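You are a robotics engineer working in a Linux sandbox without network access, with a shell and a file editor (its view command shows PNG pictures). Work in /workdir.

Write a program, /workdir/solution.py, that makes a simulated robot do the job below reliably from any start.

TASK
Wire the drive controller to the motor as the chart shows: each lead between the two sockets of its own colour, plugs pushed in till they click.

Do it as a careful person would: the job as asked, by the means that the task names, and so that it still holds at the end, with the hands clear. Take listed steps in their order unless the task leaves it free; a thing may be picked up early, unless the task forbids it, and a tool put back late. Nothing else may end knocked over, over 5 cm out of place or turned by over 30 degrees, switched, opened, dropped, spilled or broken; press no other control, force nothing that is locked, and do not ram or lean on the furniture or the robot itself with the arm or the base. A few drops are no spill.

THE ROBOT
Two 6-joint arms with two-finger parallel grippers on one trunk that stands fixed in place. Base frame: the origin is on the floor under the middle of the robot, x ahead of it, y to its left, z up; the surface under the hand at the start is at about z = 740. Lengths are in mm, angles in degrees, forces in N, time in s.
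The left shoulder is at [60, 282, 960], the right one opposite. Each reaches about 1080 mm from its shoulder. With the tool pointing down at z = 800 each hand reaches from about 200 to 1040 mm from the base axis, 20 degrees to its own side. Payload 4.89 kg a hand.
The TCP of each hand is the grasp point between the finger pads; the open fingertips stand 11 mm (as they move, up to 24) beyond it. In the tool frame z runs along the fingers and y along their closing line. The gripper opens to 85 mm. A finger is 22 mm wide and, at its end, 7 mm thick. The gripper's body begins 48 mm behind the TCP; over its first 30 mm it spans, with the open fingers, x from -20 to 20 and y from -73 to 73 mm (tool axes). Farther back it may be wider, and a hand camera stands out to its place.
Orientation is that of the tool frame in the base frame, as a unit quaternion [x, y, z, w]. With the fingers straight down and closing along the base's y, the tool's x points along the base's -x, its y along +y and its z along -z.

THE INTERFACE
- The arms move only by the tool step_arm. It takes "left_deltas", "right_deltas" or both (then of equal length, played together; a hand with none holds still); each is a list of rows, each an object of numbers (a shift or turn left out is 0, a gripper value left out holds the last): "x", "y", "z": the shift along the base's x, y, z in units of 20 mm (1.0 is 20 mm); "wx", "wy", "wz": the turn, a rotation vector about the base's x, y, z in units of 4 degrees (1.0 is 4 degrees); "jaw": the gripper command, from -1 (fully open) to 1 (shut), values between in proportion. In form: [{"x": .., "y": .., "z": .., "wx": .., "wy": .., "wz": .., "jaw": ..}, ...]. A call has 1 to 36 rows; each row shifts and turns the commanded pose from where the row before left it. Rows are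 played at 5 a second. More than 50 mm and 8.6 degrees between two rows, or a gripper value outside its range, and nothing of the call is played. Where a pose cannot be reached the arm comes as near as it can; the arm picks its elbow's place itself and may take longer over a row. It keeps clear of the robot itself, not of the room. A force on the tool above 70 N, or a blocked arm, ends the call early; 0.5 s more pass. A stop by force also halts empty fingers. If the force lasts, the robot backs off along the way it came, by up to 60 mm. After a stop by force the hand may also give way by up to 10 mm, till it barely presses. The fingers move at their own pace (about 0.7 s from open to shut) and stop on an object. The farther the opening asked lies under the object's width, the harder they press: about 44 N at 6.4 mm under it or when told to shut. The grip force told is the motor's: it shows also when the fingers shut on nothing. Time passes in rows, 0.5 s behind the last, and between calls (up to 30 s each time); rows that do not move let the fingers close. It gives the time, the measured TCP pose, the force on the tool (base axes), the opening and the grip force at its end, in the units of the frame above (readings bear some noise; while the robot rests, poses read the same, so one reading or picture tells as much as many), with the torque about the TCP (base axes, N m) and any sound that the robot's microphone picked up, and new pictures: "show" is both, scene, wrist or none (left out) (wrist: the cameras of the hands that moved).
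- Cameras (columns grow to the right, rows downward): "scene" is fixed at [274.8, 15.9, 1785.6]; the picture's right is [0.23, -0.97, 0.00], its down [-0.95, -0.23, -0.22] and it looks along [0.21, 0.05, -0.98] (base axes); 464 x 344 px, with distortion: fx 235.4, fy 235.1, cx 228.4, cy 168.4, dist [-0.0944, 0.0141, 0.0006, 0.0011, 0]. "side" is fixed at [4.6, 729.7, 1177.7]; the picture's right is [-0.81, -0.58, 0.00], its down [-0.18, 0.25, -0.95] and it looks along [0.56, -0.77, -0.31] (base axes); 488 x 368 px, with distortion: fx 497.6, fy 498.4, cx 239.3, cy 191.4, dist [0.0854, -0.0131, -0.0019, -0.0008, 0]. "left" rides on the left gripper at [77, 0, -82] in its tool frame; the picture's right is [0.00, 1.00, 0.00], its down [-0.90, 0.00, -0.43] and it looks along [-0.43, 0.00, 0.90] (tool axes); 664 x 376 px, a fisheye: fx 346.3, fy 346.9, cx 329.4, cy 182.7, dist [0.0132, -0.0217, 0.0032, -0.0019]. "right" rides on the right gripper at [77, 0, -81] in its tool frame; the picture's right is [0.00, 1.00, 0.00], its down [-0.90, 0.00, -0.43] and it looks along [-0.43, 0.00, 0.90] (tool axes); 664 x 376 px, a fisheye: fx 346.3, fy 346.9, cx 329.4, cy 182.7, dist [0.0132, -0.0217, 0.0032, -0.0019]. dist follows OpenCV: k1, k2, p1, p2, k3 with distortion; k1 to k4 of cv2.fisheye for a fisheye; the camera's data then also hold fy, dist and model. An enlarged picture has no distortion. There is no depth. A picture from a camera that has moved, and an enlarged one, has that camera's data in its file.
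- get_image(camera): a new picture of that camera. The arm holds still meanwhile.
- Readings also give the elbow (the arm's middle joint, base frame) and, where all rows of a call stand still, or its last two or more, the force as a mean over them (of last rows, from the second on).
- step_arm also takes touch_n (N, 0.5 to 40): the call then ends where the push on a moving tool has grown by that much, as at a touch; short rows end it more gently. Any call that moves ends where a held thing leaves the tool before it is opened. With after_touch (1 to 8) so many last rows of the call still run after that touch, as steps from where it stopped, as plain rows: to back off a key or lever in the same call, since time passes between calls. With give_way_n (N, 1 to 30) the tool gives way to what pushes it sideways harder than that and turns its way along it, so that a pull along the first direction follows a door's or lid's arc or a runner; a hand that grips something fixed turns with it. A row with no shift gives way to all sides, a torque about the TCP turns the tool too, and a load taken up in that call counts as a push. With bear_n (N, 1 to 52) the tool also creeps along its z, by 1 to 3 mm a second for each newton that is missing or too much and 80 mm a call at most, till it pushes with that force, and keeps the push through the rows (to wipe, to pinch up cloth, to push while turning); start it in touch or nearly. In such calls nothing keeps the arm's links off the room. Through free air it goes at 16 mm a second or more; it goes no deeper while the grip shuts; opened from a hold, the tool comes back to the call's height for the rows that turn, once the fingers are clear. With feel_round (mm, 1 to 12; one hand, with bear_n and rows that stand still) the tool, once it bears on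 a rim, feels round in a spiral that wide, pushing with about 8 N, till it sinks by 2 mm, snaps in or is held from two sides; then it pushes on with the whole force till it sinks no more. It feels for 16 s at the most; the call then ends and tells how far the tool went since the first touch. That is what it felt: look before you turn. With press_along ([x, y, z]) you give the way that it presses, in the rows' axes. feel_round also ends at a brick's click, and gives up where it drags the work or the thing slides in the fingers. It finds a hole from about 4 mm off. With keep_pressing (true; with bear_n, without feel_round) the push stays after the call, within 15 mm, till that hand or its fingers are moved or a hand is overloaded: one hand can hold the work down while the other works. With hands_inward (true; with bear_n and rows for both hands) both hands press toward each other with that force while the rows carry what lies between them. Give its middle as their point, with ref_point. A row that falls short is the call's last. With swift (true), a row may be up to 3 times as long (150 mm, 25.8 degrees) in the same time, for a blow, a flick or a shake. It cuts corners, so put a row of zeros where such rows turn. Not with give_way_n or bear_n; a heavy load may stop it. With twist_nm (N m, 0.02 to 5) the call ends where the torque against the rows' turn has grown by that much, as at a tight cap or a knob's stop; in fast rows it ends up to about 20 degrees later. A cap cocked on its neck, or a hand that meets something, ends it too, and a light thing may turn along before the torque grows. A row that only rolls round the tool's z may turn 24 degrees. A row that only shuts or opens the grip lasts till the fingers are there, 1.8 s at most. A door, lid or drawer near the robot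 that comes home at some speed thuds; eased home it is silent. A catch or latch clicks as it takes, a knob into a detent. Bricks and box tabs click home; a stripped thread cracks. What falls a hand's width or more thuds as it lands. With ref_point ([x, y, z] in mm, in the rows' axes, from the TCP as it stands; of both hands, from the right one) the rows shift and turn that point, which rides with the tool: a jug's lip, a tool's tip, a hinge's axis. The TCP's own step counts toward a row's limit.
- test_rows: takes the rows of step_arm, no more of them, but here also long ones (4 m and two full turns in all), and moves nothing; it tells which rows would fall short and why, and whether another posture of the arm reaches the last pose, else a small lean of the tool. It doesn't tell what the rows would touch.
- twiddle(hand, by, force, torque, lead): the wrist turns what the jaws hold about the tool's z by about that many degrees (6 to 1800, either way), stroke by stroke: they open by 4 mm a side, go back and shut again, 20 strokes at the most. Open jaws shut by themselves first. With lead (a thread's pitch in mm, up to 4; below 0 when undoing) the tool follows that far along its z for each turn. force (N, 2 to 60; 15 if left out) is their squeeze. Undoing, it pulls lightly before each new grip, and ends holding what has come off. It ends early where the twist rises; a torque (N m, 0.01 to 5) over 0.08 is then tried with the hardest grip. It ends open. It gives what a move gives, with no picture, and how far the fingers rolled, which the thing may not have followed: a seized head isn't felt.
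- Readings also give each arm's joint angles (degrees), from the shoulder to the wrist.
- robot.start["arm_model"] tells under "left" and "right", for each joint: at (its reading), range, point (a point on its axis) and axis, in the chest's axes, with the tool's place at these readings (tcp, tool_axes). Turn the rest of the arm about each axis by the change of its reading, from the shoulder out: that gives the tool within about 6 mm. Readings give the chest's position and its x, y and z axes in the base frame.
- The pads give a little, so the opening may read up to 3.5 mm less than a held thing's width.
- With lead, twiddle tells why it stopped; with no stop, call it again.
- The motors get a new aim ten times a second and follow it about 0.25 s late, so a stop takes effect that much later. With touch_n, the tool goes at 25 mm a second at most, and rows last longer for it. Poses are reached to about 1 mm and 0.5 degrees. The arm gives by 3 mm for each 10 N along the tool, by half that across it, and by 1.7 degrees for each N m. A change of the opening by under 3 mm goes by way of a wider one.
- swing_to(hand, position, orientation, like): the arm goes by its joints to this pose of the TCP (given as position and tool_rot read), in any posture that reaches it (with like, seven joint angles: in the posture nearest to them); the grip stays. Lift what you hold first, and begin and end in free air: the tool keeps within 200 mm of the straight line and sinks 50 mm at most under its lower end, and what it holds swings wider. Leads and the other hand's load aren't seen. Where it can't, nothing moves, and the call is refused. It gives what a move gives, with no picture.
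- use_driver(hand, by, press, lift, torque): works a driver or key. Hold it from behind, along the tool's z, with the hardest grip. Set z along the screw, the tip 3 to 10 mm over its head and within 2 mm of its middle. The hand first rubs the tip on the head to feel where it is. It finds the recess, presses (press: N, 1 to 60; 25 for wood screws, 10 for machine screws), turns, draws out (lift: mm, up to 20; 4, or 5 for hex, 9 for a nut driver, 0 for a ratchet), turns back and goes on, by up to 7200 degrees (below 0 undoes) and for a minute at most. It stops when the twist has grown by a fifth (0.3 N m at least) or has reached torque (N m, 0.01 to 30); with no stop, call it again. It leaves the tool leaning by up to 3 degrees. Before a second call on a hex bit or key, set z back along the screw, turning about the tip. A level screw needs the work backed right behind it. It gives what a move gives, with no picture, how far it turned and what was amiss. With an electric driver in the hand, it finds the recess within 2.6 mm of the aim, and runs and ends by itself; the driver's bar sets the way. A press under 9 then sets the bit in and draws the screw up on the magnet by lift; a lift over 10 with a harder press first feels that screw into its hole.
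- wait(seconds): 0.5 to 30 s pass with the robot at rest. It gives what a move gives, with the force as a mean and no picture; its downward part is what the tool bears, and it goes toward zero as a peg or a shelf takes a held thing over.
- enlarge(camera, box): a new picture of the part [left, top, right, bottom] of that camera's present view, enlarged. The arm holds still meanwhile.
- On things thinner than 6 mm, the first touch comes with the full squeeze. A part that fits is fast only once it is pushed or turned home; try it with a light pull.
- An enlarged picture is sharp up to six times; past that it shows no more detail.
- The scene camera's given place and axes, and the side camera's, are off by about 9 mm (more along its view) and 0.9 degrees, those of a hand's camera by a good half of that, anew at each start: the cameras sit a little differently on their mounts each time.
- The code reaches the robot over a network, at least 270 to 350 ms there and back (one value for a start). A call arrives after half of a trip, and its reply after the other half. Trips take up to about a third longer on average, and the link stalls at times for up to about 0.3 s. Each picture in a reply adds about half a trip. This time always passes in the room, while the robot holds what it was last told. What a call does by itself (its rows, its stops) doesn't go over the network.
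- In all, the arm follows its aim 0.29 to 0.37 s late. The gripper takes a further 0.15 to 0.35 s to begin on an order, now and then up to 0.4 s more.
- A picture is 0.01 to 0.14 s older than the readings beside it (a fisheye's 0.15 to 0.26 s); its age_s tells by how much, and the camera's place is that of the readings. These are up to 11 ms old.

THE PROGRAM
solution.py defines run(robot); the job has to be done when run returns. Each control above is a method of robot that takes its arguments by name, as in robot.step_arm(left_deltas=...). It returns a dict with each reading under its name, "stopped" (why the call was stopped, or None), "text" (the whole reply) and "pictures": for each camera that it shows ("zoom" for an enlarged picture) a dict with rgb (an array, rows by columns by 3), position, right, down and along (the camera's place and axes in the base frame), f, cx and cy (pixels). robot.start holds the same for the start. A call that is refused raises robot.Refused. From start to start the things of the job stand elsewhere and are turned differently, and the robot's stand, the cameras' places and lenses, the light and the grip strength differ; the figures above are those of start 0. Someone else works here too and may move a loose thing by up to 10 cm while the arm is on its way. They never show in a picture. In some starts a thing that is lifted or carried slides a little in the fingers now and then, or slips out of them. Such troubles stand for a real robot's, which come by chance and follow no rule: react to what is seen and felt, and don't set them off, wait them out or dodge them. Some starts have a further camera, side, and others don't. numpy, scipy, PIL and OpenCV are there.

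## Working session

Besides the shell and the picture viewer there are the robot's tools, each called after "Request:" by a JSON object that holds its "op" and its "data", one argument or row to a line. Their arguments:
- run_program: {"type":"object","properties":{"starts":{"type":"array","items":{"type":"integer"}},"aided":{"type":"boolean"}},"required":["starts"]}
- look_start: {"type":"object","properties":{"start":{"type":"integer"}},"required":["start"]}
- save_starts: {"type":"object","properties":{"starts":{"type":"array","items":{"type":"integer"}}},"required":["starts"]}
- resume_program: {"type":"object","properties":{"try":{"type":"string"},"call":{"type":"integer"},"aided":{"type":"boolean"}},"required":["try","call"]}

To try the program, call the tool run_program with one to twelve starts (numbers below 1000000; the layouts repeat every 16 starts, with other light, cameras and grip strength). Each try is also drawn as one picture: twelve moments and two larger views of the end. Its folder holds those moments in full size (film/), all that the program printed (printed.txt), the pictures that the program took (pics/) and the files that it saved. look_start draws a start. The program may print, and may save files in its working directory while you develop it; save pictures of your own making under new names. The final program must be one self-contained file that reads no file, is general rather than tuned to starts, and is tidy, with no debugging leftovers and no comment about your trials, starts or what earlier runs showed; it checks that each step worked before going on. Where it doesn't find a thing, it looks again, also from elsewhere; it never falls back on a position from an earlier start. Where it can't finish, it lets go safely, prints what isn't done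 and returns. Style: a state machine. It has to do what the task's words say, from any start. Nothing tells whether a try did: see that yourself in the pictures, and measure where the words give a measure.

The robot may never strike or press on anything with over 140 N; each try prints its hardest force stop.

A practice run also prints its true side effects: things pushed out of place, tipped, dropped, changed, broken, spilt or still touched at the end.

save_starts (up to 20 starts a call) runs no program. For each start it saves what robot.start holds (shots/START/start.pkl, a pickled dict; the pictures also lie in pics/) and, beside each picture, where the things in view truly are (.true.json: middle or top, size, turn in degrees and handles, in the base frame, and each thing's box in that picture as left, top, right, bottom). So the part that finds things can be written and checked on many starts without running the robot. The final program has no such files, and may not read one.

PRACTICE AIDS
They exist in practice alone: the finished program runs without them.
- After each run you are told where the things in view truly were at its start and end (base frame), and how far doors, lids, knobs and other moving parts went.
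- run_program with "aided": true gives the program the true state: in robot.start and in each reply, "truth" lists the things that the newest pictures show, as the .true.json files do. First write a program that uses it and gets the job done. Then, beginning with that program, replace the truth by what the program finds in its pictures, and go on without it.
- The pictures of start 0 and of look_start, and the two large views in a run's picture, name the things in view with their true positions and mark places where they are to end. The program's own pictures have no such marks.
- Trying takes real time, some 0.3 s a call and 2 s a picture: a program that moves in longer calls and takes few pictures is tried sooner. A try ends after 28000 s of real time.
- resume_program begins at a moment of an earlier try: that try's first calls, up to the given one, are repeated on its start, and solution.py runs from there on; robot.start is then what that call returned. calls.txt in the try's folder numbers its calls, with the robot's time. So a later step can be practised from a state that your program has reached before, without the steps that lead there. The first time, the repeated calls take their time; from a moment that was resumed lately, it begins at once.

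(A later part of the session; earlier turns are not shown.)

```bash
cd /workdir; wc -l dev/*.py; cat dev/build.sh; cat dev/part1.py
```

```text
    55 dev/ba.py
    35 dev/cam.py
    31 dev/common.py
    34 dev/devtail.py
    14 dev/mont.py
   439 dev/part1.py
   127 dev/part2.py
    92 dev/part2_old.py
   585 dev/part3.py
   372 dev/part3_old.py
  1131 dev/sol.py
    15 dev/summ.py
    14 dev/t1.py
    13 dev/t2.py
    33 dev/t3.py
    21 dev/t4.py
    25 dev/tools.py
    16 dev/troubles.py
  3052 total
#!/bin/bash
cd /workdir/dev
if [ "$1" = final ]; then cat part1.py part2.py part3.py | grep -v '^\s*trace\(_map\)\?(' > ../solution.py
else cat part1.py part2.py part3.py devtail.py > ../solution.py; fi
cat part1.py part2.py part3.py | grep -v '^\s*trace\(_map\)\?(' > sol.py
python3 -m py_compile ../solution.py
"""Wire the drive controller to the motor, each lead between the two sockets of its colour.

Each hand serves the unit on its side. It finds the unit's sockets, calibrates its camera on
them, and then takes plug after plug from the bench, measures it in the fingers and pushes it
home. The job is run by the state machine in class Wiring.
"""
import itertools
from dataclasses import dataclass, replace
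from enum import Enum

import cv2
import numpy as np
from scipy.optimize import least_squares
from scipy.spatial.transform import Rotation

HANDS = ("left", "right")
SIDE = {"left": 1.0, "right": -1.0}
COLOURS = ("yellow", "green", "blue", "white")
UP = np.array([0.0, 0.0, 1.0])

# The parts, in mm. A plug's frame lies in the middle of its body, with x toward the pin.
NOMINAL_BENCH_Z = 740.0
SOCKET_HEIGHT = 40.0
SOCKET_PITCH = 50.0
DISC_RADIUS = 13.0
BODY_LENGTH = 31.7
BODY_HEIGHT = 16.0
BODY_ROUNDING = 2.8
BODY_WIDTH = {"yellow": 16.0, "green": 16.0, "blue": 16.0, "white": 18.0}
PIN_LENGTH = {"yellow": 10.0, "green": 10.0, "blue": 10.0, "white": 12.0}
BLADE_SECTION = (12.0, 7.0)
SLEEVE_LENGTH = 10.0
SLEEVE_RADII = (4.75, 3.4)
CABLE_RADIUS = 2.5

# The gripper, in mm and N.
FULL_OPENING = 85.0
FINGER_WIDTH = 22.0
FINGER_THICKNESS = 7.5
FINGER_REACH = 24.0
STIFFNESS = np.array([3.5, 8.0, 8.0])
CAMERA_IN_TOOL = np.array([77.0, 0.0, -82.0])
CAMERA_AIM = np.array([-0.43, 0.0, 0.90])


# ---------------------------------------------------------------- geometry

def turn(axes, angles):
    return Rotation.from_euler(axes, angles, degrees=True).as_matrix()


def unit(v):
    return v / np.linalg.norm(v, axis=-1, keepdims=True)


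def hand_down(yaw=0.0, tilt=0.0, roll=0.0):
    """Fingers down and camera behind them; tilt swings the fingers ahead."""
    return turn("ZXY", [yaw, roll, 180.0 - tilt])


class Frame:
    """A rigid pose."""

    def __init__(self, pos=(0.0, 0.0, 0.0), rot=None):
        self.pos = np.array(pos, float)
        self.rot = np.eye(3) if rot is None else np.array(rot, float)

    @classmethod
    def level(cls, pos, yaw):
        return cls(pos, turn("z", yaw))

    @classmethod
    def step(cls, six):
        """From a shift in mm and a rotation vector in degrees."""
        return cls(six[:3], Rotation.from_rotvec(six[3:6], degrees=True).as_matrix())

    def __matmul__(self, other):
        return Frame(self(other.pos), self.rot @ other.rot)

    def __call__(self, points):
        return np.asarray(points, float) @ self.rot.T + self.pos

    def local(self, points):
        return (np.asarray(points, float) - self.pos) @ self.rot

    def inverse(self):
        return Frame(-self.pos @ self.rot, self.rot.T)

    def shifted(self, by):
        return Frame(self.pos + by, self.rot)

    def six(self):
        return np.r_[self.pos, Rotation.from_matrix(self.rot).as_rotvec(degrees=True)]

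    @property
    def yaw(self):
        return np.degrees(np.arctan2(self.rot[1, 0], self.rot[0, 0]))

    def at_height(self, z):
        return Frame([*self.pos[:2], z], self.rot)


def box_corners(xs, ys, zs):
    return np.array(list(itertools.product(xs, ys, zs)), float)


class View:
    """A hand camera's picture, fisheye or enlarged, with the camera's pose."""

    def __init__(self, picture, mount=None):
        self.rgb = np.asarray(picture["rgb"], np.float32)
        u, _, v = np.linalg.svd(np.array([picture[k] for k in ("right", "down", "along")]).T)
        self.given = Frame(picture["position"], u @ v)
        self.frame = self.given @ (mount or Frame())
        self.focal = np.array([picture["f"], picture.get("fy", picture["f"])], float)
        self.centre = np.array([picture["cx"], picture["cy"]], float)
        self.fisheye = np.array(picture["dist"], float) if picture.get("model") == "fisheye" else None

    def pixel(self, q):
        """Pixels of points given in the camera's frame."""
        if self.fisheye is None:
            return q[..., :2] / q[..., 2:] * self.focal + self.centre
        r = np.hypot(q[..., 0], q[..., 1]) + 1e-9
        angle = np.arctan2(r, q[..., 2])
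        bent = angle * np.polyval(np.r_[self.fisheye[::-1], 1.0], angle ** 2)
        return q[..., :2] * (bent / r)[..., None] * self.focal + self.centre

    def project(self, points):
        return self.pixel(self.frame.local(points))

    def on_level(self, pixel, z):
        """Where the ray of a fisheye pixel meets the height z; None if it does not."""
        xy = (np.asarray(pixel) - self.centre) / self.focal
        bent = angle = np.linalg.norm(xy) + 1e-9
        for _ in range(6):
            angle = bent / np.polyval(np.r_[self.fisheye[::-1], 1.0], angle ** 2)
        ray = self.frame.rot @ np.r_[xy / bent * np.sin(angle), np.cos(angle)]
        return self.frame.pos + ray * (z - self.frame.pos[2]) / ray[2] if ray[2] < -0.1 else None

    def contains(self, pixels, margin=2):
        size = np.array(self.rgb.shape[1::-1]) - 1
        return np.all((pixels >= margin) & (pixels <= size - margin), axis=-1)

    def silhouette(self, points):
        """Mask of the convex body that the points span."""
        mask = np.zeros(self.rgb.shape[:2], np.uint8)
        cv2.fillConvexPoly(mask, cv2.convexHull(np.round(self.project(points)).astype(np.int32)), 1)
        return mask > 0


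def sample(image, pixels):
    pixels = pixels.astype(np.float32)
    return cv2.remap(image, pixels[..., 0], pixels[..., 1], cv2.INTER_LINEAR)


# ---------------------------------------------------------------- colours

def colour_strength(rgb, colour):
    """A linear measure that is high on things of this colour and low on bench and fingers."""
    r, g, b = np.moveaxis(rgb, -1, 0)
    return {"yellow": g - b, "green": g - (r + b) / 2, "blue": b - (r + g) / 2, "white": b}[colour]


def colour_masks(rgb):
    """Which pixels have each lead's colour. White things are taken to be under 33 pixels wide."""
    r, g, b = np.moveaxis(rgb, -1, 0)
    low, top = rgb.min(axis=-1), rgb.max(axis=-1) + 12.0
    ground = np.maximum(cv2.morphologyEx(cv2.blur(low, (3, 3)), cv2.MORPH_OPEN, np.ones((33, 33), np.uint8)),
                        cv2.medianBlur(low.astype(np.uint8), 81))
    return {"yellow": (np.minimum(r, g) - b) / top > 0.46,
            "green": (g - np.maximum(r, b)) / top > 0.18,
            "blue": (b - np.maximum(r, g)) / top > 0.24,
            "white": (low > 1.15 * ground + 38.0) & (low / top > 0.66)}


# ---------------------------------------------------------------- sockets

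@dataclass
class Panel:
    """A unit's row of sockets. Its frames have x pointing into the unit."""
    centres: dict

    @property
    def frame(self):
        points = np.array(list(self.centres.values()))
        along = np.linalg.svd(points[:, :2] - points[:, :2].mean(axis=0))[2][0]
        along = along * np.sign(along[1])
        return Frame.level(points.mean(axis=0), np.degrees(np.arctan2(-along[0], along[1])))

    def socket(self, colour):
        return Frame(self.centres[colour], self.frame.rot)

    def seat(self, colour):
        """The pose of a plug that is pushed home."""
        return self.socket(colour) @ Frame([-BODY_LENGTH / 2, 0, 0])


def find_disc(view, guess, search=14.0):
    """The centre of the socket disc near a guessed frame, and how well it matches."""
    bright = view.rgb.max(axis=2)
    cell, half = 0.5, DISC_RADIUS + 3.0

    def grid(reach):
        y, z = np.meshgrid(*[np.arange(-reach, reach + cell / 2, cell)] * 2)
        return np.stack([np.zeros_like(y), y, z], axis=-1)

    radius = np.linalg.norm(grid(half), axis=-1)
    ring = ((radius < DISC_RADIUS) & (radius > 4.0)).astype(np.float32)
    match = cv2.matchTemplate(sample(bright, view.project(guess(grid(half + search)))), ring, cv2.TM_CCOEFF_NORMED)
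    centre = guess(grid(search)[np.unravel_index(match.argmax(), match.shape)])

    angles = np.linspace(0, 2 * np.pi, 90, endpoint=False)
    circle = np.c_[np.cos(angles), np.sin(angles), np.ones_like(angles)]
    spokes = circle[:, :2] @ guess.rot[:, 1:].T
    radii = np.arange(DISC_RADIUS - 4, DISC_RADIUS + 4, 0.1)
    for _ in range(2):
        pixels = view.project(centre + spokes[:, None] * radii[:, None])
        profile = sample(bright, pixels)
        inner, outer = profile[:, :12].mean(1, keepdims=True), profile[:, -12:].mean(1, keepdims=True)
        rim = radii[0] + 0.1 * np.clip((profile - outer) / (np.abs(inner - outer) + 1e-3), 0, 1).sum(axis=1)
        fit = least_squares(lambda x: circle @ x - rim, [0, 0, DISC_RADIUS], loss="cauchy", f_scale=0.2).x
        centre = centre + guess.rot[:, 1:] @ fit[:2]
    return centre, float(match.max()) if view.contains(pixels).all() else 0.0


def find_panels(view):
    """Rows of four sockets, one of each colour, on a dark upright face."""
    bright = view.rgb.max(axis=2)
    masks = colour_masks(view.rgb)
    spots = []
    for colour in COLOURS[:3]:
        count, labels, stats, middles = cv2.connectedComponentsWithStats(masks[colour].astype(np.uint8))
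        spots.append([])
        for k in range(1, count):
            if 20 < stats[k, cv2.CC_STAT_AREA] < 4000:
                blob = (labels == k).astype(np.uint8)
                around = cv2.dilate(blob, np.ones((11, 11))) > cv2.dilate(blob, np.ones((5, 5)))
                point = view.on_level(middles[k], NOMINAL_BENCH_Z + SOCKET_HEIGHT)
                if point is not None and np.median(bright[around]) < 0.6 * np.median(bright[blob > 0]):
                    spots[-1].append(point)
    panels = []
    for three in itertools.product(*spots):
        rough = Panel(dict(zip(COLOURS, three))).frame
        local = rough.local(three)
        steps = (local[:, 1] - local[:, 1].min()) / SOCKET_PITCH
        slots = np.round(steps).astype(int)
        if (abs(rough.yaw) > 60 or np.abs(local[:, 0]).max() > 6 or np.abs(steps - slots).max() > 0.3
                or len(set(slots)) < 3 or slots.max() > 3):
            continue
        pitch = np.ptp(local[:, 1]) / slots.max()

        def disc(slot):
            return find_disc(view, rough @ Frame([0, local[:, 1].min() + slot * pitch, 0]), search=8.0)

        free = set(range(slots.max() - 3, 4)) - set(slots)
        discs = [disc(slot) for slot in slots] + [max(map(disc, free), key=lambda d: d[1])]
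        if min(match for _, match in discs) > 0.5:
            panels.append(Panel({c: centre for c, (centre, _) in zip(COLOURS, discs)}))
    return panels


def calibrate(pictures, panel):
    """Fit the camera's mounting error and the socket centres to pictures from several sides.

    Returns the mount's correction, the panel and the misfit in pixels.
    """
    mount, misfit = Frame(), np.inf
    for _ in range(3):
        seen = []
        for picture in pictures:
            view = View(picture, mount)
            for k, colour in enumerate(COLOURS):
                centre, match = find_disc(view, panel.socket(colour))
                if match > 0.65:
                    seen.append((view, k, view.project(centre)))
        if min(sum(k == n for _, k, _ in seen) for n in range(4)) < 4:
            return mount, panel, np.inf

        def errors(x):
            trial, centres = Frame.step(x[:6]), x[6:].reshape(4, 3)
            found = [v.pixel(trial.local(v.given.local(centres[k]))) - at for v, k, at in seen]
            return np.r_[np.ravel(found), 0.2 * x[:3] / 4.0, 0.2 * x[3:6] / 0.5]

        start = np.r_[mount.six(), np.ravel([panel.centres[c] for c in COLOURS])]
        fit = least_squares(errors, start, loss="soft_l1", f_scale=0.3)
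        mount, panel = Frame.step(fit.x[:6]), Panel(dict(zip(COLOURS, fit.x[6:].reshape(4, 3))))
        misfit = 1.5 * np.median(np.abs(fit.fun[:-6]))
    return mount, panel, misfit


# ---------------------------------------------------------------- plugs

def hoop(x, radius):
    angles = np.linspace(0, 2 * np.pi, 24, endpoint=False)
    return np.c_[np.full(24, x), radius * np.cos(angles), radius * np.sin(angles)]


def plug_tip(colour):
    return np.array([BODY_LENGTH / 2 + PIN_LENGTH[colour], 0.0, 0.0])


def plug_parts(colour):
    """Point clouds whose hulls are the plug's convex parts; the cable's is a wide guess."""
    half = np.array([BODY_LENGTH, BODY_WIDTH[colour], BODY_HEIGHT]) / 2 - BODY_ROUNDING
    octant = unit(np.array([p for p in itertools.product(range(5), repeat=3) if sum(p) == 4], float))
    signs = box_corners((-1, 1), (-1, 1), (-1, 1))
    rear, front = -BODY_LENGTH / 2, BODY_LENGTH / 2
    end = rear - SLEEVE_LENGTH
    parts = {"body": (signs[:, None] * (half + BODY_ROUNDING * octant)).reshape(-1, 3),
             "sleeve": np.r_[hoop(rear, SLEEVE_RADII[0]), hoop(end, SLEEVE_RADII[1])],
             "cable": np.r_[hoop(end, CABLE_RADIUS), hoop(end - 10, CABLE_RADIUS + 1.5)]}
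    if colour == "white":
        y, z = np.array(BLADE_SECTION) / 2
        parts["blade"] = box_corners((front, front + PIN_LENGTH[colour]), (-y, y), (-z, z))
    return parts


def plug_outline(view, plug, colour, spacing=0.8):
    """Points of the plug's outline in this view (plug frame), and their normals in the picture."""
    parts = plug_parts(colour)
    flat = {name: view.project(plug(points)).astype(np.float32) for name, points in parts.items()}
    order = {name: cv2.convexHull(pixels, returnPoints=False).ravel() for name, pixels in flat.items()}
    scale = view.focal[0] / np.linalg.norm(plug.pos - view.frame.pos)
    points, normals = [], []
    for name in parts.keys() - {"cable"}:
        ring = np.r_[order[name], order[name][:1]]
        sides = np.diff(flat[name][ring], axis=0)
        run = np.r_[0, np.cumsum(np.linalg.norm(sides, axis=1))]
        at = np.arange(0, run[-1], spacing * scale)
        rim = np.stack([np.interp(at, run, column) for column in parts[name][ring].T], axis=1)
        outward = unit(sides[np.searchsorted(run, at, side="right") - 1][:, ::-1] * [1, -1])
        pixels = view.project(plug(rim))
        free = view.contains(pixels, margin=4)
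        for other in parts.keys() - {name}:
            hull = flat[other][order[other]]
            free &= [cv2.pointPolygonTest(hull, p, True) < -0.4 * scale for p in map(tuple, pixels)]
        points.append(rim[free])
        normals.append(outward[free])
    return np.concatenate(points), np.concatenate(normals), scale


def find_edges(strength, pixels, normals, reach):
    """Along each normal, the offset of the steepest fall of the strength, and its steepness."""
    offsets = np.arange(-reach - 1.0, reach + 1.1, 0.5)
    profile = sample(strength, pixels[:, None] + normals[:, None] * offsets[:, None])
    fall = profile[:, :-2] - profile[:, 2:]
    best = np.clip((fall * (1 - 0.4 * (offsets[1:-1] / reach) ** 2)).argmax(axis=1), 1, fall.shape[1] - 2)
    before, peak, after = (fall[np.arange(len(fall)), best + k] for k in (-1, 0, 1))
    fine = np.clip((after - before) / np.maximum(2 * (2 * peak - before - after), 1e-3), -1, 1)
    return offsets[best + 1] + 0.5 * fine, peak


def fit_plug(views, colour, start, spread, reaches=(3.0, 2.0, 1.2, 0.8, 0.5), usable=None, pivot=0.0):
    """Fit the plug's outline to the edges in the views.

    The pose is held toward `start` by `spread` (mm and degrees, in its own axes, about a pivot on its
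    axis); `usable` picks the outline points to go by. Returns the pose and the share of them on an edge.
    """
    strengths = [cv2.GaussianBlur(colour_strength(v.rgb, colour), (0, 0), 0.8) for v in views]
    six, share = np.zeros(6), 0.0

    def moved(x):
        return start @ Frame([pivot, 0, 0]) @ Frame.step(x) @ Frame([-pivot, 0, 0])

    for reach in reaches:
        plug, targets = moved(six), []
        for view, strength in zip(views, strengths):
            points, normals, scale = plug_outline(view, plug, colour)
            if usable is not None:
                keep = usable(plug(points))
                points, normals = points[keep], normals[keep]
            if len(points) < 12:
                return plug, 0.0
            pixels = view.project(plug(points))
            offset, steep = find_edges(strength, pixels, normals, max(reach * scale, 1.5))
            weight = np.clip((steep - 2.0) / 8.0, 0, 1)
            targets.append((view, points, normals, pixels + normals * offset[:, None], weight, scale))

        def gaps(x):
            pose = moved(x)
            return np.concatenate([((v.project(pose(p)) - at) * n).sum(axis=1) / s for v, p, n, at, _, s in targets])

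        weights = np.concatenate([t[4] for t in targets])
        tolerance = reach / 4
        for _ in range(4):
            gap = gaps(six)
            slope = np.stack([(gaps(six + 0.01 * e) - gap) / 0.01 for e in np.eye(6)], axis=1)
            trust = weights / (1 + (gap / tolerance) ** 2) / (3 * tolerance) ** 2
            hold = 1 / np.square(spread)
            six = six - np.linalg.solve(slope.T @ (slope * trust[:, None]) + np.diag(hold),
                                        slope.T @ (gap * trust) + hold * six)
        share = float(np.mean(weights * (np.abs(gaps(six)) < max(0.25, 0.6 / targets[0][5]))))
    return moved(six), share


def best_fit(fits, enough):
    """The first of the fits whose share is enough, or else the best."""
    best = None
    for fit in fits:
        if best is None or fit[1] > best[1]:
            best = fit
        if best[1] > enough:
            break
    return best


def fit_lying_plug(view, colour, rough):
    """The pose of a loose plug, which may lie rolled on top of cables."""
    starts = (rough @ Frame.step([0, 0, z, roll, 0, 0]) for z, roll in ((0, 0), (5, 20), (5, -20), (5, 40), (1, 90)))
    return best_fit((fit_plug([view], colour, start, (6, 6, 3, 8, 3, 10), (5, 3, 2, 1.2, 0.8, 0.5))
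                     for start in starts), enough=0.8)


def fit_held_plug(view, colour, tool, last):
    """The pose of the plug between the fingers, where it may have slid from its last pose in the tool's frame."""

    def clear_of_pads(points):
        return np.abs(tool.local(points)[:, 1]) < BODY_WIDTH[colour] / 2 - 1.2

    starts = (tool @ last @ Frame.step([x, 0, z, 0, pitch, 0])
              for pitch, z, x in itertools.product((0, 15, -15), (0, -5), (0, -6, 6)))
    return best_fit((fit_plug([view], colour, start, (6, 1, 6, 0.5, 10, 1), usable=clear_of_pads)
                     for start in starts), enough=0.9)


def fit_socketed_plug(views, colour, seat):
    """The pose of a plug whose pin is in the socket, fully or not."""

    def clear_of_disc(points):
        return seat.local(points)[:, 0] < 4.0

    starts = (seat @ Frame.step([-out, 0, -0.35 * droop, 0, -droop, 0]) for out, droop in ((0, 0), (3, 5), (7, 12)))
    return best_fit((fit_plug(views, colour, start, (5, 0.3, 0.3, 3, 8, 6), usable=clear_of_disc, pivot=BODY_LENGTH / 2 + 3)
                     for start in starts), enough=0.75)


def is_home(offset):
    """Whether a plug this far from its seat is straight and fully in."""
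    return offset.pos[0] > -1.8 and np.linalg.norm(offset.pos[1:]) < 3.0
```

```bash
cd /workdir; cat dev/part2.py; cat dev/devtail.py
```

```text
# ---------------------------------------------------------------- the bench in front of the units

def finger_boxes(tool, opening):
    """Corner points of the boxes that hold the fingers and their links."""
    inner = opening / 2 - 2.0
    for side in (-1, 1):
        yield tool(box_corners((-14, 14), (side * inner, side * (inner + 18)), (-35, FINGER_REACH)))
        yield tool(box_corners((-22, 22), (side * (inner - 12), side * 78), (-55, -18)))


def footprint(colour, yaw):
    """Weights, on a 2 mm grid, that sum to one over a plug with its cable behind and nothing around."""
    u, v = np.meshgrid(*[np.arange(-42.0, 42.1, 2)] * 2, indexing="ij")
    x, y = np.einsum("ijk,kl->lij", np.stack([u, v], axis=-1), turn("z", yaw)[:2, :2])
    y = np.abs(y)
    front = BODY_LENGTH / 2 + (PIN_LENGTH[colour] if colour == "white" else 0)
    zones = [((abs(x) <= 14.5) & (y <= 6.5), 0.3),
             ((abs(x) <= 14.5) & (abs(y - 5.2) <= 1.5), 0.8),
             ((abs(x + 25) <= 7) & (y <= 1.8), 0.3),
             ((abs(x + 29) <= 5.5) & (abs(y - 8) <= 2.5), -0.3),
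             ((abs(x) <= 14.5) & (abs(y - 14) <= 2.5), -0.8),
             ((abs(x - front - 8) <= 3.5) & (y <= 6.5), -0.5)]
    return sum(zone * weight / zone.sum() for zone, weight in zones).astype(np.float32) / 1.4


@dataclass
class Plug:
    pose: Frame
    score: float


class BenchMap:
    """A top view at one height, with a label for each square millimetre: a lead's colour, bare, or unseen."""

    BARE, UNSEEN = len(COLOURS), len(COLOURS) + 1

    def __init__(self, low, high, z):
        self.low, self.z = np.array(low, float), z
        x, y = np.meshgrid(*(np.arange(a, b) for a, b in zip(low, high)), indexing="ij")
        self.points = np.stack([x, y, np.full_like(x, z)], axis=-1)
        self.labels = np.full(x.shape, self.UNSEEN, np.uint8)
        self.slant = np.full(x.shape, np.inf)

    def add(self, view, hidden=()):
        """Take from the view all that it sees from more steeply above than the views before."""
        blocked = np.zeros(view.rgb.shape[:2], bool)
        for body in hidden:
            blocked |= view.silhouette(body)
        pixels = view.project(self.points)
        seen = view.contains(pixels) & (sample(blocked.astype(np.float32), pixels) < 0.01)
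        rgb = sample(view.rgb, np.clip(pixels, 0, np.array(blocked.shape[::-1]) - 1))
        slant = np.linalg.norm(self.points[..., :2] - view.frame.pos[:2], axis=-1) / (view.frame.pos[2] - self.z)
        labels = np.full_like(self.labels, self.BARE)
        for colour, mask in colour_masks(rgb).items():
            labels[mask] = COLOURS.index(colour)
        better = seen & (slant < self.slant)
        self.labels[better], self.slant[better] = labels[better], slant[better]

    def at(self, points):
        index = np.round(np.asarray(points)[..., :2] - self.low).astype(int)
        inside = np.all((index >= 0) & (index < self.labels.shape), axis=-1)
        index = np.clip(index, 0, np.array(self.labels.shape) - 1)
        return np.where(inside, self.labels[index[..., 0], index[..., 1]], self.UNSEEN)

    def patch(self, frame, xs, ys):
        """The labels in a rectangle given in a frame."""
        x, y = np.meshgrid(np.arange(xs[0] + 0.5, xs[1]), np.arange(ys[0] + 0.5, ys[1]), indexing="ij")
        return self.at(frame(np.stack([x, y, np.zeros_like(x)], axis=-1)))

    def foreign(self, colour, frame, xs, ys):
        """Where, in a rectangle given in a frame, there is a lead of another colour or nothing is known."""
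        return ~np.isin(self.patch(frame, xs, ys), (self.BARE, COLOURS.index(colour)))

    def find_plugs(self, colour):
        """Loose plugs of this colour, the best match first. Other leads may hide a part of them."""
        value = np.full(self.UNSEEN + 1, 0.4, np.float32)
        value[[COLOURS.index(colour), self.BARE]] = 1.0, 0.0
        image = cv2.GaussianBlur(value[self.labels], (3, 3), 0)[::2, ::2]
        yaws = np.arange(-180, 180, 6)
        scores = np.stack([cv2.filter2D(image, -1, footprint(colour, yaw)) for yaw in yaws])
        own = cv2.blur((self.labels == COLOURS.index(colour)).astype(np.float32), (21, 21))[::2, ::2]
        best = scores.max(axis=0) * (own > 0.25)
        plugs = []
        while best.max() > 0.6:
            i, j = np.unravel_index(best.argmax(), best.shape)
            plugs.append(Plug(Frame.level(self.points[2 * i, 2 * j], yaws[scores[:, i, j].argmax()]), best[i, j]))
            best[max(i - 12, 0):i + 13, max(j - 12, 0):j + 13] = 0
        return plugs

    def grip_place(self, colour, plug, width):
        """How far behind the plug's middle to grip and how wide to open; None if plugs are in the fingers' way."""
        bodies = cv2.morphologyEx(self.foreign(colour, plug, (-40, 40), (-40, 40)).astype(np.uint8),
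                                  cv2.MORPH_OPEN, np.ones((13, 13), np.uint8))
        for play, back in itertools.product((9.0, 5.0), (4, 1, 8, 12)):
            x, y = int(FINGER_WIDTH / 2 + 2), int((width + play) / 2 + FINGER_THICKNESS + 1.5)
            if bodies[40 - back - x:40 - back + x, 40 - y:40 + y].sum() < 15:
                return back, width + play
        return None

    def way_in(self, colour, plug, back, allowed):
        """Where the shut fingers can go down, so as to sweep hanging cables off the plug on their way to it.

        The spot is in the plug's frame. It lies on the same side of such cables as the plug's tip.
        """
        corner = np.array([-50, -60])
        foreign = self.foreign(colour, plug, (corner[0], 80), (corner[1], 60))
        foreign[65:78, 56:64] = False
        landing = cv2.boxFilter(foreign.astype(np.float32), -1, (25, 29), normalize=False)
        grip, tip = np.array([-back, 0]), np.array([BODY_LENGTH / 2 + PIN_LENGTH[colour], 0])

        def cost(spot):
            to_tip = np.round(np.linspace(spot, tip, 60) - corner).astype(int)
            return (np.linalg.norm(spot - grip) + landing[tuple(spot - corner)] / 2
                    + 25.0 * foreign[to_tip[:, 0], to_tip[:, 1]].any())

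        spots = grip + np.array(list(itertools.product(range(0, 60, 4), range(-44, 45, 2))))
        return min([grip, *(spot for spot in spots if allowed(plug([*spot, 0])))], key=cost)


def colour_share(view, plug, colour):
    """How much of the top of a plug in this pose shows the colour."""
    top = plug([0, 0, BODY_HEIGHT / 2])
    around = BenchMap(top[:2] - 45, top[:2] + 45, top[2])
    around.add(view)
    return np.mean(around.patch(plug, (-11, 11), (-5, 5)) == COLOURS.index(colour))


import pickle, traceback
np.set_printoptions(suppress=True, precision=2, linewidth=220)
_T = open('trace.txt', 'w')
def trace(*a):
    print(*[round(float(x), 2) if isinstance(x, (float, np.floating)) else x for x in a], file=_T, flush=True)
def truth(reading, job):
    T = [t for t in reading.get('truth') or [] if t['name'] == job.colour + ' plug']
    if not T: return ''
    t = min(T, key=lambda t: np.linalg.norm(np.array(t['centre']) - reading[job.hand + '_position']))
    return 'TRUE %s %s %s' % (t['centre'], t['yaw'] + 90, t['tilt'])
_N = [0]
def trace_map(M):
    PAL = np.array([[0,220,255],[0,170,0],[255,60,0],[255,255,255],[60,60,60],[0,0,0]], np.uint8)
    _N[0] += 1; cv2.imwrite('map%02d.png' % _N[0], PAL[M.labels][::-1, ::-1])
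class _Rec:
    def __init__(s, r): s.r = r; s.start = r.start; s.Refused = r.Refused; s.log = []
    def __getattr__(s, name):
        def f(**kw):
            o = getattr(s.r, name)(**kw)
            p = dict(o); p['pictures'] = {c: {k: v for k, v in d.items() if k != 'rgb'} for c, d in o.get('pictures', {}).items()}
            s.log.append((name, kw, p)); trace('   call', len(s.log), name, o.get('heard', ''), (o.get('stopped') or '')[:90]) if (o.get('heard') or o.get('stopped')) else None
            return o
        return f
def run(robot):
    r = _Rec(robot); w = Wiring(r)
    old = globals()['trace']
    def t(*a):
        old(*a, '@%d' % len(r.log)) if a and isinstance(a[0], str) and a[0] == '==' else old(*a)
    globals()['trace'] = t
    try: w.run()
    except Exception: trace(traceback.format_exc()); raise
    finally: pickle.dump(dict(log=r.log, mounts={h: m.six() for h, m in w.arms.mounts.items()}, panels={h: p.centres for h, p in w.panels.items()}), open('log.pkl', 'wb'))
```

```bash
cd /workdir; sed -n 1,420p dev/part3.py
```

```text
# ---------------------------------------------------------------- the robot

class Arms:
    """The robot's calls, in terms of poses; keeps the last readings and what was heard."""

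    def __init__(self, robot):
        self.robot = robot
        self.reading = robot.start
        self.mounts = {hand: Frame() for hand in HANDS}
        self.heard = ""

    def tool(self, hand):
        return Frame(self.reading[f"{hand}_position"], Rotation.from_quat(self.reading[f"{hand}_tool_rot"]).as_matrix())

    def force(self, hand):
        return np.array(self.reading.get(f"{hand}_mean force") or self.reading[f"{hand}_ft_force"], float)

    def opening(self, hand):
        return self.reading[f"{hand}_gripper_width"]

    def clicked(self):
        return "snap" in self.heard or "click" in self.heard

    def view(self, hand):
        """The picture that came with the last move, or else a new one."""
        pictures = self.reading.get("pictures") or {}
        if hand not in pictures:
            pictures = self.robot.get_image(camera=hand)["pictures"]
        return View(pictures[hand], self.mounts[hand])

    def zoom(self, hand, wide, point, span):
        """An enlarged picture, span mm wide at the point; `wide` is a plain view from the same pose."""
        size = np.array(wide.rgb.shape[1::-1])
        half = int(np.clip(0.5 * span * wide.focal[0] / np.linalg.norm(point - wide.frame.pos), 56, size[1] // 2))
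        u, v = np.clip(np.round(wide.project(point)), half, size - half).astype(int).tolist()
        reply = self.robot.enlarge(camera=hand, box=[u - half, v - half, u + half, v + half])
        return View(reply["pictures"]["zoom"], self.mounts[hand])

    def play(self, rows, show=False, **options):
        """Play rows for one hand or both; returns why the robot stopped early, if it did."""
        count = len(next(iter(rows.values())))
        for first in range(0, count, 36):
            part = {f"{hand}_deltas": hand_rows[first:first + 36] for hand, hand_rows in rows.items()}
            if show and first + 36 >= count:
                part["show"] = "wrist"
            self.reading = self.robot.step_arm(**part, **options)
            self.heard += str(self.reading.get("heard") or "")
            if self.reading["stopped"]:
                break
        return self.reading["stopped"]

    def move(self, paths, speed=160.0, opening=None, settle=2, **options):
        """Move hands along lists of poses, all with the same number of legs."""
        rows = {hand: [] for hand in paths}
        poses = {hand: [self.tool(hand), *path] for hand, path in paths.items()}
        for leg in range(len(next(iter(paths.values())))):
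            steps = {hand: Frame(p[leg + 1].pos - p[leg].pos, p[leg + 1].rot @ p[leg].rot.T).six()
                     for hand, p in poses.items()}
            count = int(max(max(np.linalg.norm(s[:3]) / (speed / 5), np.linalg.norm(s[3:]) / 7.0)
                            for s in steps.values())) + 1
            for hand, step in steps.items():
                rows[hand] += [self._row(step / count)] * count
        for hand in rows:
            rows[hand] += [self._row(np.zeros(6))] * settle
            if opening and hand in opening:
                rows[hand] = [dict(row, jaw=self._jaw(opening[hand])) for row in rows[hand]]
        return self.play(rows, **options)

    def nudge(self, hand, shift, speed=12.0, settle=2, **options):
        """Shift the commanded pose, so that a push that is on stays on."""
        count = int(np.linalg.norm(shift) / (speed / 5)) + 1
        rows = [self._row(np.r_[shift / count, 0, 0, 0])] * count + [self._row(np.zeros(6))] * settle
        return self.play({hand: rows}, **options)

    def grip(self, hand, opening, show=False):
        self.play({hand: [{"jaw": self._jaw(opening)}]}, show)

    @staticmethod
    def _row(step):
        return dict(zip(("x", "y", "z", "wx", "wy", "wz"), (step / [20, 20, 20, 4, 4, 4]).tolist()))

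    @staticmethod
    def _jaw(opening):
        return float(np.clip(1.0 - 2.0 * opening / FULL_OPENING, -1.0, 1.0))


def looking_at(point, distance, rot):
    """The tool pose of this orientation whose camera has the point in the middle of its picture."""
    return Frame(point - rot @ (distance * CAMERA_AIM + CAMERA_IN_TOOL), rot)


def grip_yaw(plug):
    """The hand's yaw for gripping a plug: from behind, or from the front if it points away from the units."""
    return plug.yaw if abs(plug.yaw) < 100 else plug.yaw - np.copysign(180, plug.yaw)


# ---------------------------------------------------------------- the job

# Tool poses (x, y to the hand's side, z, tilt) from which the units are looked for.
LOOKOUTS = [(420, 170, 1010, 15), (330, 210, 1010, 25), (520, 240, 1020, 20), (400, 380, 1050, 20)]
# Views of a unit (yaw, tilt, roll, distance).
CALIBRATION_VIEWS = [(0, 22, 0, 280), (0, 18, 20, 220), (28, 30, 0, 200), (0, 36, 0, 200),
                     (-28, 30, 0, 200), (0, 18, -20, 220), (0, 2, 0, 215)]
INSPECTION_VIEWS = [(0, 22, 0, 240), (0, -10, 0, 250)]
# Camera places over the bench (ahead of a unit's sockets, to the hand's side, above them).
SURVEY_PLACES = [(-170, 0, 330), (-120, 110, 300), (-230, -20, 380), (-90, -20, 260)]
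# Where to aim (sideways, up) beside the socket's measured middle, push by push.
AIMS = [(0.0, 0.0), (0.0, 0.0), (1.2, 1.0), (-1.2, -1.0)]

CLEAR_HEIGHT = 75.0
CARRY_HEIGHT = 62.0
STAND_OFF = 72.0
LAST_GAP = 5.0
SEATING_PUSH = 15.0
HARDEST_PUSH = 26.0
TEST_PULL = 5.0
SLEEVE_GRIP = 31
MOST_TRIES = 10
MOST_INSPECTIONS = 10


class Errand(Enum):
    PLUG_IN = "carry it to its socket"
    PRESS_HOME = "it hangs in its socket and needs a push"
    MOVE_ASIDE = "lay it down elsewhere, the right way round"
    TOW = "drag it by its sleeve to where it can be gripped"


@dataclass
class Job:
    """One plug, the unit that it is meant for, and what is to be done with it next."""
    hand: str
    colour: str
    plug: Frame
    errand: Errand = Errand.PLUG_IN
    entry: Frame = None
    grasp: Frame = None
    opening: float = 0.0
    in_tool: Frame = None
    in_camera: Frame = None
    pushes: int = 0

    @property
    def key(self):
        return self.hand, self.colour


class Wiring:
    """The state machine. Each state is a method that returns the next one."""

    def __init__(self, robot):
        self.arms = Arms(robot)
        self.panels = {}
        self.bench_z = NOMINAL_BENCH_Z
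        self.map = None
        self.job = None
        self.done = set()
        self.tries = dict.fromkeys(itertools.product(HANDS, COLOURS), 0)
        self.mirages = []
        self.inspections = 0

    def run(self):
        state = self.find_sockets
        while state is not None:
            trace("==", state.__name__, self.arms.reading["time"])
            state = state()

    def find_sockets(self):
        """Look ahead with both hands till the sockets of two units are seen."""
        found = []
        for x, y, z, tilt in LOOKOUTS:
            self.arms.move({h: [Frame([x, SIDE[h] * y * 1.3 - 50, z], hand_down(tilt=tilt))] for h in HANDS},
                           opening=dict.fromkeys(HANDS, FULL_OPENING), show=True)
            for hand in HANDS:
                found += [(hand, panel) for panel in find_panels(self.arms.view(hand))]
            ys = [panel.frame.pos[1] for _, panel in found]
            if found and np.ptp(ys) > 4 * SOCKET_PITCH:
                for hand in HANDS:
                    own = [(seer != hand, k) for k, (seer, _) in enumerate(found)
                           if SIDE[hand] * (ys[k] - (min(ys) + max(ys)) / 2) > 0]
                    self.panels[hand] = found[min(own)[1]][1]
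                return self.calibrate
        print("The sockets of the two units were not found.")
        return self.finish

    def calibrate(self):
        """View each unit from several sides, for its sockets' places and the camera's true mount."""
        pictures = {hand: [] for hand in HANDS}
        for further in (0.0, 40.0):
            for yaw, tilt, roll, distance in CALIBRATION_VIEWS:
                self.view_units(yaw, tilt, roll, distance + further)
                for hand in HANDS:
                    pictures[hand].append(self.arms.reading["pictures"][hand])
            fits = {hand: calibrate(pictures[hand], self.panels[hand]) for hand in HANDS}
            trace([(m.six(), p.frame.six(), round(e, 2)) for m, p, e in fits.values()])
            if all(misfit < 0.5 for _, _, misfit in fits.values()):
                for hand, (mount, panel, _) in fits.items():
                    self.arms.mounts[hand], self.panels[hand] = mount, panel
                self.bench_z = np.mean([p.frame.pos[2] for p in self.panels.values()]) - SOCKET_HEIGHT
                return self.survey
        print("The sockets could not be measured.")
        return self.finish

    def survey(self):
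        """Map the bench from above, and choose the plug to take next."""
        if len(self.done) < len(self.tries):
            self.map_bench(*SURVEY_PLACES[self.inspections % len(SURVEY_PLACES)])
            jobs = self.possible_jobs()
            if jobs:
                trace("COSTS", [(j.hand[0] + j.colour[0], round(float(self.job_cost(j, jobs)), 1)) for j in jobs])
                job = min(jobs, key=lambda job: self.job_cost(job, jobs))
                buried = [other for other in jobs if self.buries(job, other)]
                self.take_on(replace(buried[0], errand=Errand.MOVE_ASIDE) if buried else job)
                return self.aim
        return self.inspect

    def aim(self):
        """Look straight down on the plug, measure it closely and plan the grasp."""
        arms, job = self.arms, self.job
        panel = self.panels[job.hand].frame
        rot = hand_down(grip_yaw(job.plug), tilt=-15)
        self.go_alone(Frame(job.plug.pos + 225 * UP - rot @ CAMERA_IN_TOOL, rot))
        wide = arms.view(job.hand)
        near = self.empty_map(job.plug.pos[:2] - 130, job.plug.pos[:2] + 130)
        near.add(wide, self.in_the_way(job.hand))
        trace_map(near)
        rough = next((p.pose for p in near.find_plugs(job.colour) if np.linalg.norm(p.pose.pos - job.plug.pos) < 25), job.plug)
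        plug, share = fit_lying_plug(arms.zoom(job.hand, wide, rough.pos, 80.0), job.colour, rough)
        trace("aim", plug.six(), share, truth(arms.reading, job))
        place = None
        if share > 0.4:
            job.plug = Frame.level([*plug.pos[:2], np.clip(plug.pos[2], near.z, near.z + 18)], plug.yaw)
            width = np.abs(plug.rot[2, [2, 1]]) @ [BODY_WIDTH[job.colour], BODY_HEIGHT - BODY_ROUNDING]
            place = near.grip_place(job.colour, job.plug, max(width, BODY_WIDTH[job.colour]))
        elif near.foreign(job.colour, job.plug, (-16, 16), (-8, 8)).mean() < 0.4:
            self.mirages.append((job.colour, job.plug.pos))
            return self.survey

        if place is None or self.tries[job.key] % 4 == 0:
            job.errand, place = Errand.TOW, (SLEEVE_GRIP, 22.0)
        elif grip_yaw(job.plug) != job.plug.yaw:
            job.errand = Errand.MOVE_ASIDE
        back, job.opening = place
        crowded = near.foreign(job.colour, job.plug, (-back - 13, -back + 13), (-22, 22)).sum() > 15
        self.plan_grasp(back, depth=2.5 if crowded else 6.0)
        spot = near.way_in(job.colour, job.plug, back, allowed=lambda point: panel.local(point)[0] < -58)
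        job.entry = Frame(job.plug([*spot, BODY_HEIGHT / 2 + 2.5 + FINGER_REACH]), job.grasp.rot)
        trace("plan", job.errand.name, back, job.opening, crowded, spot)
        return self.reach

    def reach(self):
        """Bring the shut fingers just above the plug, pushing aside the cables that hang over it."""
        arms, job = self.arms, self.job
        arms.move({job.hand: [job.entry.at_height(self.bench_z + CLEAR_HEIGHT + FINGER_REACH)]},
                  speed=100, opening={job.hand: 1.0})
        stopped = arms.move({job.hand: [job.entry, job.grasp.at_height(job.entry.pos[2])]}, speed=25, settle=0, touch_n=4)
        trace("reach", arms.tool(job.hand).pos - job.grasp.pos, arms.force(job.hand), truth(arms.reading, job))
        arms.grip(job.hand, job.opening)
        return self.rise if stopped else self.grasp

    def grasp(self):
        """Go down around the plug, close on it, and see that it is alone between the fingers."""
        arms, job = self.arms, self.job
        arms.move({job.hand: [job.grasp]}, speed=25, settle=1, touch_n=4)
        trace("down", arms.tool(job.hand).pos - job.grasp.pos, arms.force(job.hand))
        if arms.tool(job.hand).pos[2] - FINGER_REACH > job.plug.pos[2] + 1.5:
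            return self.rise
        arms.grip(job.hand, 0.0, show=True)
        tool = arms.tool(job.hand)
        job.in_tool = tool.inverse() @ job.plug
        job.in_tool.pos[1] = 0.0
        bare = colour_share(arms.view(job.hand), tool @ job.in_tool, job.colour)
        trace("grip", arms.opening(job.hand), arms.reading[job.hand + "_grip_force"], "bare", bare, truth(arms.reading, job))
        if job.errand is Errand.TOW:
            return self.tow
        fussy = job.errand is Errand.PLUG_IN and self.tries[job.key] < 3
        if not self.holds_plug() or bare < (0.85 if fussy else 0.3):
            return self.let_go
        return self.straighten if job.errand is Errand.PRESS_HOME else self.carry

    def tow(self):
        """Drag the plug along the bench, away from the unit."""
        arms, job = self.arms, self.job
        panel, tool = self.panels[job.hand].frame, arms.tool(job.hand).shifted(3.0 * UP)
        way = max(40.0, 115.0 + panel.local(job.plug.pos)[0])
        arms.move({job.hand: [tool, tool.shifted(-way * panel.rot[:, 0])]}, speed=25, touch_n=4)
        return self.let_go

    def carry(self):
        """Lift the plug over the other leads and bring it near its socket."""
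        arms, job = self.arms, self.job
        path = [self.at_carry_height(arms.tool(job.hand))]
        if job.errand is Errand.PLUG_IN:
            path.append(self.at_carry_height(self.tool_before_socket(STAND_OFF)))
        stopped = arms.move({job.hand: path}, speed=25, touch_n=8, show=True)
        trace("carry", arms.force(job.hand), arms.opening(job.hand), truth(arms.reading, job))
        if not self.holds_plug():
            return self.let_go
        return self.measure if job.errand is Errand.PLUG_IN and not stopped else self.set_down

    def measure(self):
        """Find how the plug sits in the fingers now."""
        arms, job = self.arms, self.job
        tool = arms.tool(job.hand)
        close = arms.zoom(job.hand, arms.view(job.hand), (tool @ job.in_tool).pos, 60.0)
        plug, share = fit_held_plug(close, job.colour, tool, job.in_tool)
        trace("held", job.in_tool.pos, ((tool @ job.in_tool).inverse() @ plug).six(), share, plug.six(), truth(arms.reading, job))
        if share < 0.55:
            return self.set_down
        job.in_tool, job.in_camera = tool.inverse() @ plug, close.frame.inverse() @ plug
        back, _, depth = job.in_tool.pos * [-1, 1, 1]
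        firm = -2.0 < back < 17.0 and depth < FINGER_REACH + 1.0 and abs(job.in_tool.rot[2, 0]) < 0.35
        return self.align if firm else self.set_down

    def align(self):
        """Set the plug's tip just before the hole, going by the camera's pose."""
        arms, job = self.arms, self.job
        socket = self.panels[job.hand].socket(job.colour)
        aim = socket([-LAST_GAP, *AIMS[job.pushes]])
        job.pushes += 1
        above = self.tool_before_socket(LAST_GAP + 4).at_height(arms.tool(job.hand).pos[2])
        if arms.move({job.hand: [above, self.tool_before_socket(LAST_GAP)]}, speed=25, touch_n=6, show=True):
            return self.withdraw
        for _ in range(3):
            error = aim - (arms.view(job.hand).frame @ job.in_camera)(plug_tip(job.colour))
            trace("error", error)
            if abs(error[1]) < 0.45 and abs(error[2]) < 0.7:
                break
            arms.nudge(job.hand, 0.6 * error, show=True)
        return self.insert

    def insert(self):
        """Push the plug into the hole, step by step, till it clicks."""
        arms, job = self.arms, self.job
        pin = PIN_LENGTH[job.colour]
        arms.heard = ""
        goal = max(4.0, self.depth() + 3.0)
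        for _ in range(7):
            self.push_on(goal - self.depth())
            depth, push = self.depth(), -self.socket_force()[0]
            trace("push depth", depth, self.socket_force(), arms.heard, truth(arms.reading, job))
            if not self.holds_plug():
                return self.let_go
            if arms.clicked():
                return self.test
            if job.errand is Errand.PRESS_HOME and push > SEATING_PUSH and depth > pin - 1.5:
                return self.test
            if push > (9.0 if depth < 2.0 else HARDEST_PUSH) or depth > pin + 2.5:
                break
            goal = max(pin, depth) + 1.5
        return self.test if job.errand is Errand.PRESS_HOME else self.withdraw

    def test(self):
        """Press the plug fully home and pull lightly; a plug that has clicked stays in."""
        arms, job = self.arms, self.job
        self.bear(SEATING_PUSH)
        home = self.depth()
        trace("home", home, self.socket_force(), truth(arms.reading, job))
        for _ in range(5):
            self.bear(-TEST_PULL)
            trace("pull", self.depth(), self.socket_force(), arms.heard, truth(arms.reading, job))
            if home - self.depth() > 2.5:
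                return self.withdraw
            if self.socket_force()[0] > 0.75 * TEST_PULL:
                break
        self.bear(3.0)
        trace("rest", self.depth(), self.socket_force(), truth(arms.reading, job))
        self.done.add(job.key)
        return self.let_go

    def withdraw(self):
        """Draw the plug back from the socket, to measure it anew or to lay it down."""
        arms, job = self.arms, self.job
        ahead = self.panels[job.hand].frame.rot[:, 0]
        tool = arms.tool(job.hand)
        out = tool.shifted(-(max(self.depth(), -LAST_GAP) + 10.0) * ahead)
        back = self.at_carry_height(self.tool_before_socket(STAND_OFF))
        if arms.move({job.hand: [out, back]}, speed=25, touch_n=30, show=True) or not self.holds_plug():
            return self.let_go
        job.errand = Errand.PLUG_IN
        return self.measure if job.pushes < len(AIMS) else self.set_down

    def set_down(self):
        """Lay the plug on a free spot of the bench, for a new grasp."""
        arms, job = self.arms, self.job
        socket, now = self.panels[job.hand].socket(job.colour), arms.tool(job.hand) @ job.in_tool

        def cost(spot):
            return self.map.foreign(job.colour, spot, (-24, 32), (-26, 26)).sum() + np.linalg.norm(spot.pos - now.pos)

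        spots = [socket @ Frame([x, y, 0]) for x in range(-175, -99, 15) for y in range(-90, 91, 10)]
        rot = hand_down(np.clip(grip_yaw(now) - now.yaw, -90, 90))
        above = self.at_carry_height(Frame(min(spots, key=cost).pos - rot @ job.in_tool.pos, rot))
        arms.move({job.hand: [above]}, speed=25, settle=0, touch_n=6)
        arms.move({job.hand: [arms.tool(job.hand).at_height(self.bench_z + FINGER_REACH)]}, speed=25, settle=0, touch_n=3)
        return self.let_go

    def let_go(self):
        """Open the fingers a little."""
        self.arms.grip(self.job.hand, max(BODY_WIDTH[self.job.colour], self.arms.opening(self.job.hand)) + 8.0)
        return self.rise

    def rise(self):
        """Take the fingers straight up, clear of the leads."""
        hand = self.job.hand
        self.arms.move({hand: [self.arms.tool(hand).at_height(self.bench_z + 120)]}, speed=70, settle=0)
        self.job = None
        return self.survey

    def inspect(self):
        """Look at all sockets from two sides, and see which of them hold a plug that is fully home."""
        self.inspections += 1
        views = {hand: [] for hand in HANDS}
        for view in INSPECTION_VIEWS:
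            self.view_units(*view)
            for hand, panel in self.panels.items():
                views[hand].append(self.arms.zoom(hand, self.arms.view(hand), panel.frame([-20, 0, 0]), 210.0))
        loose = []
```

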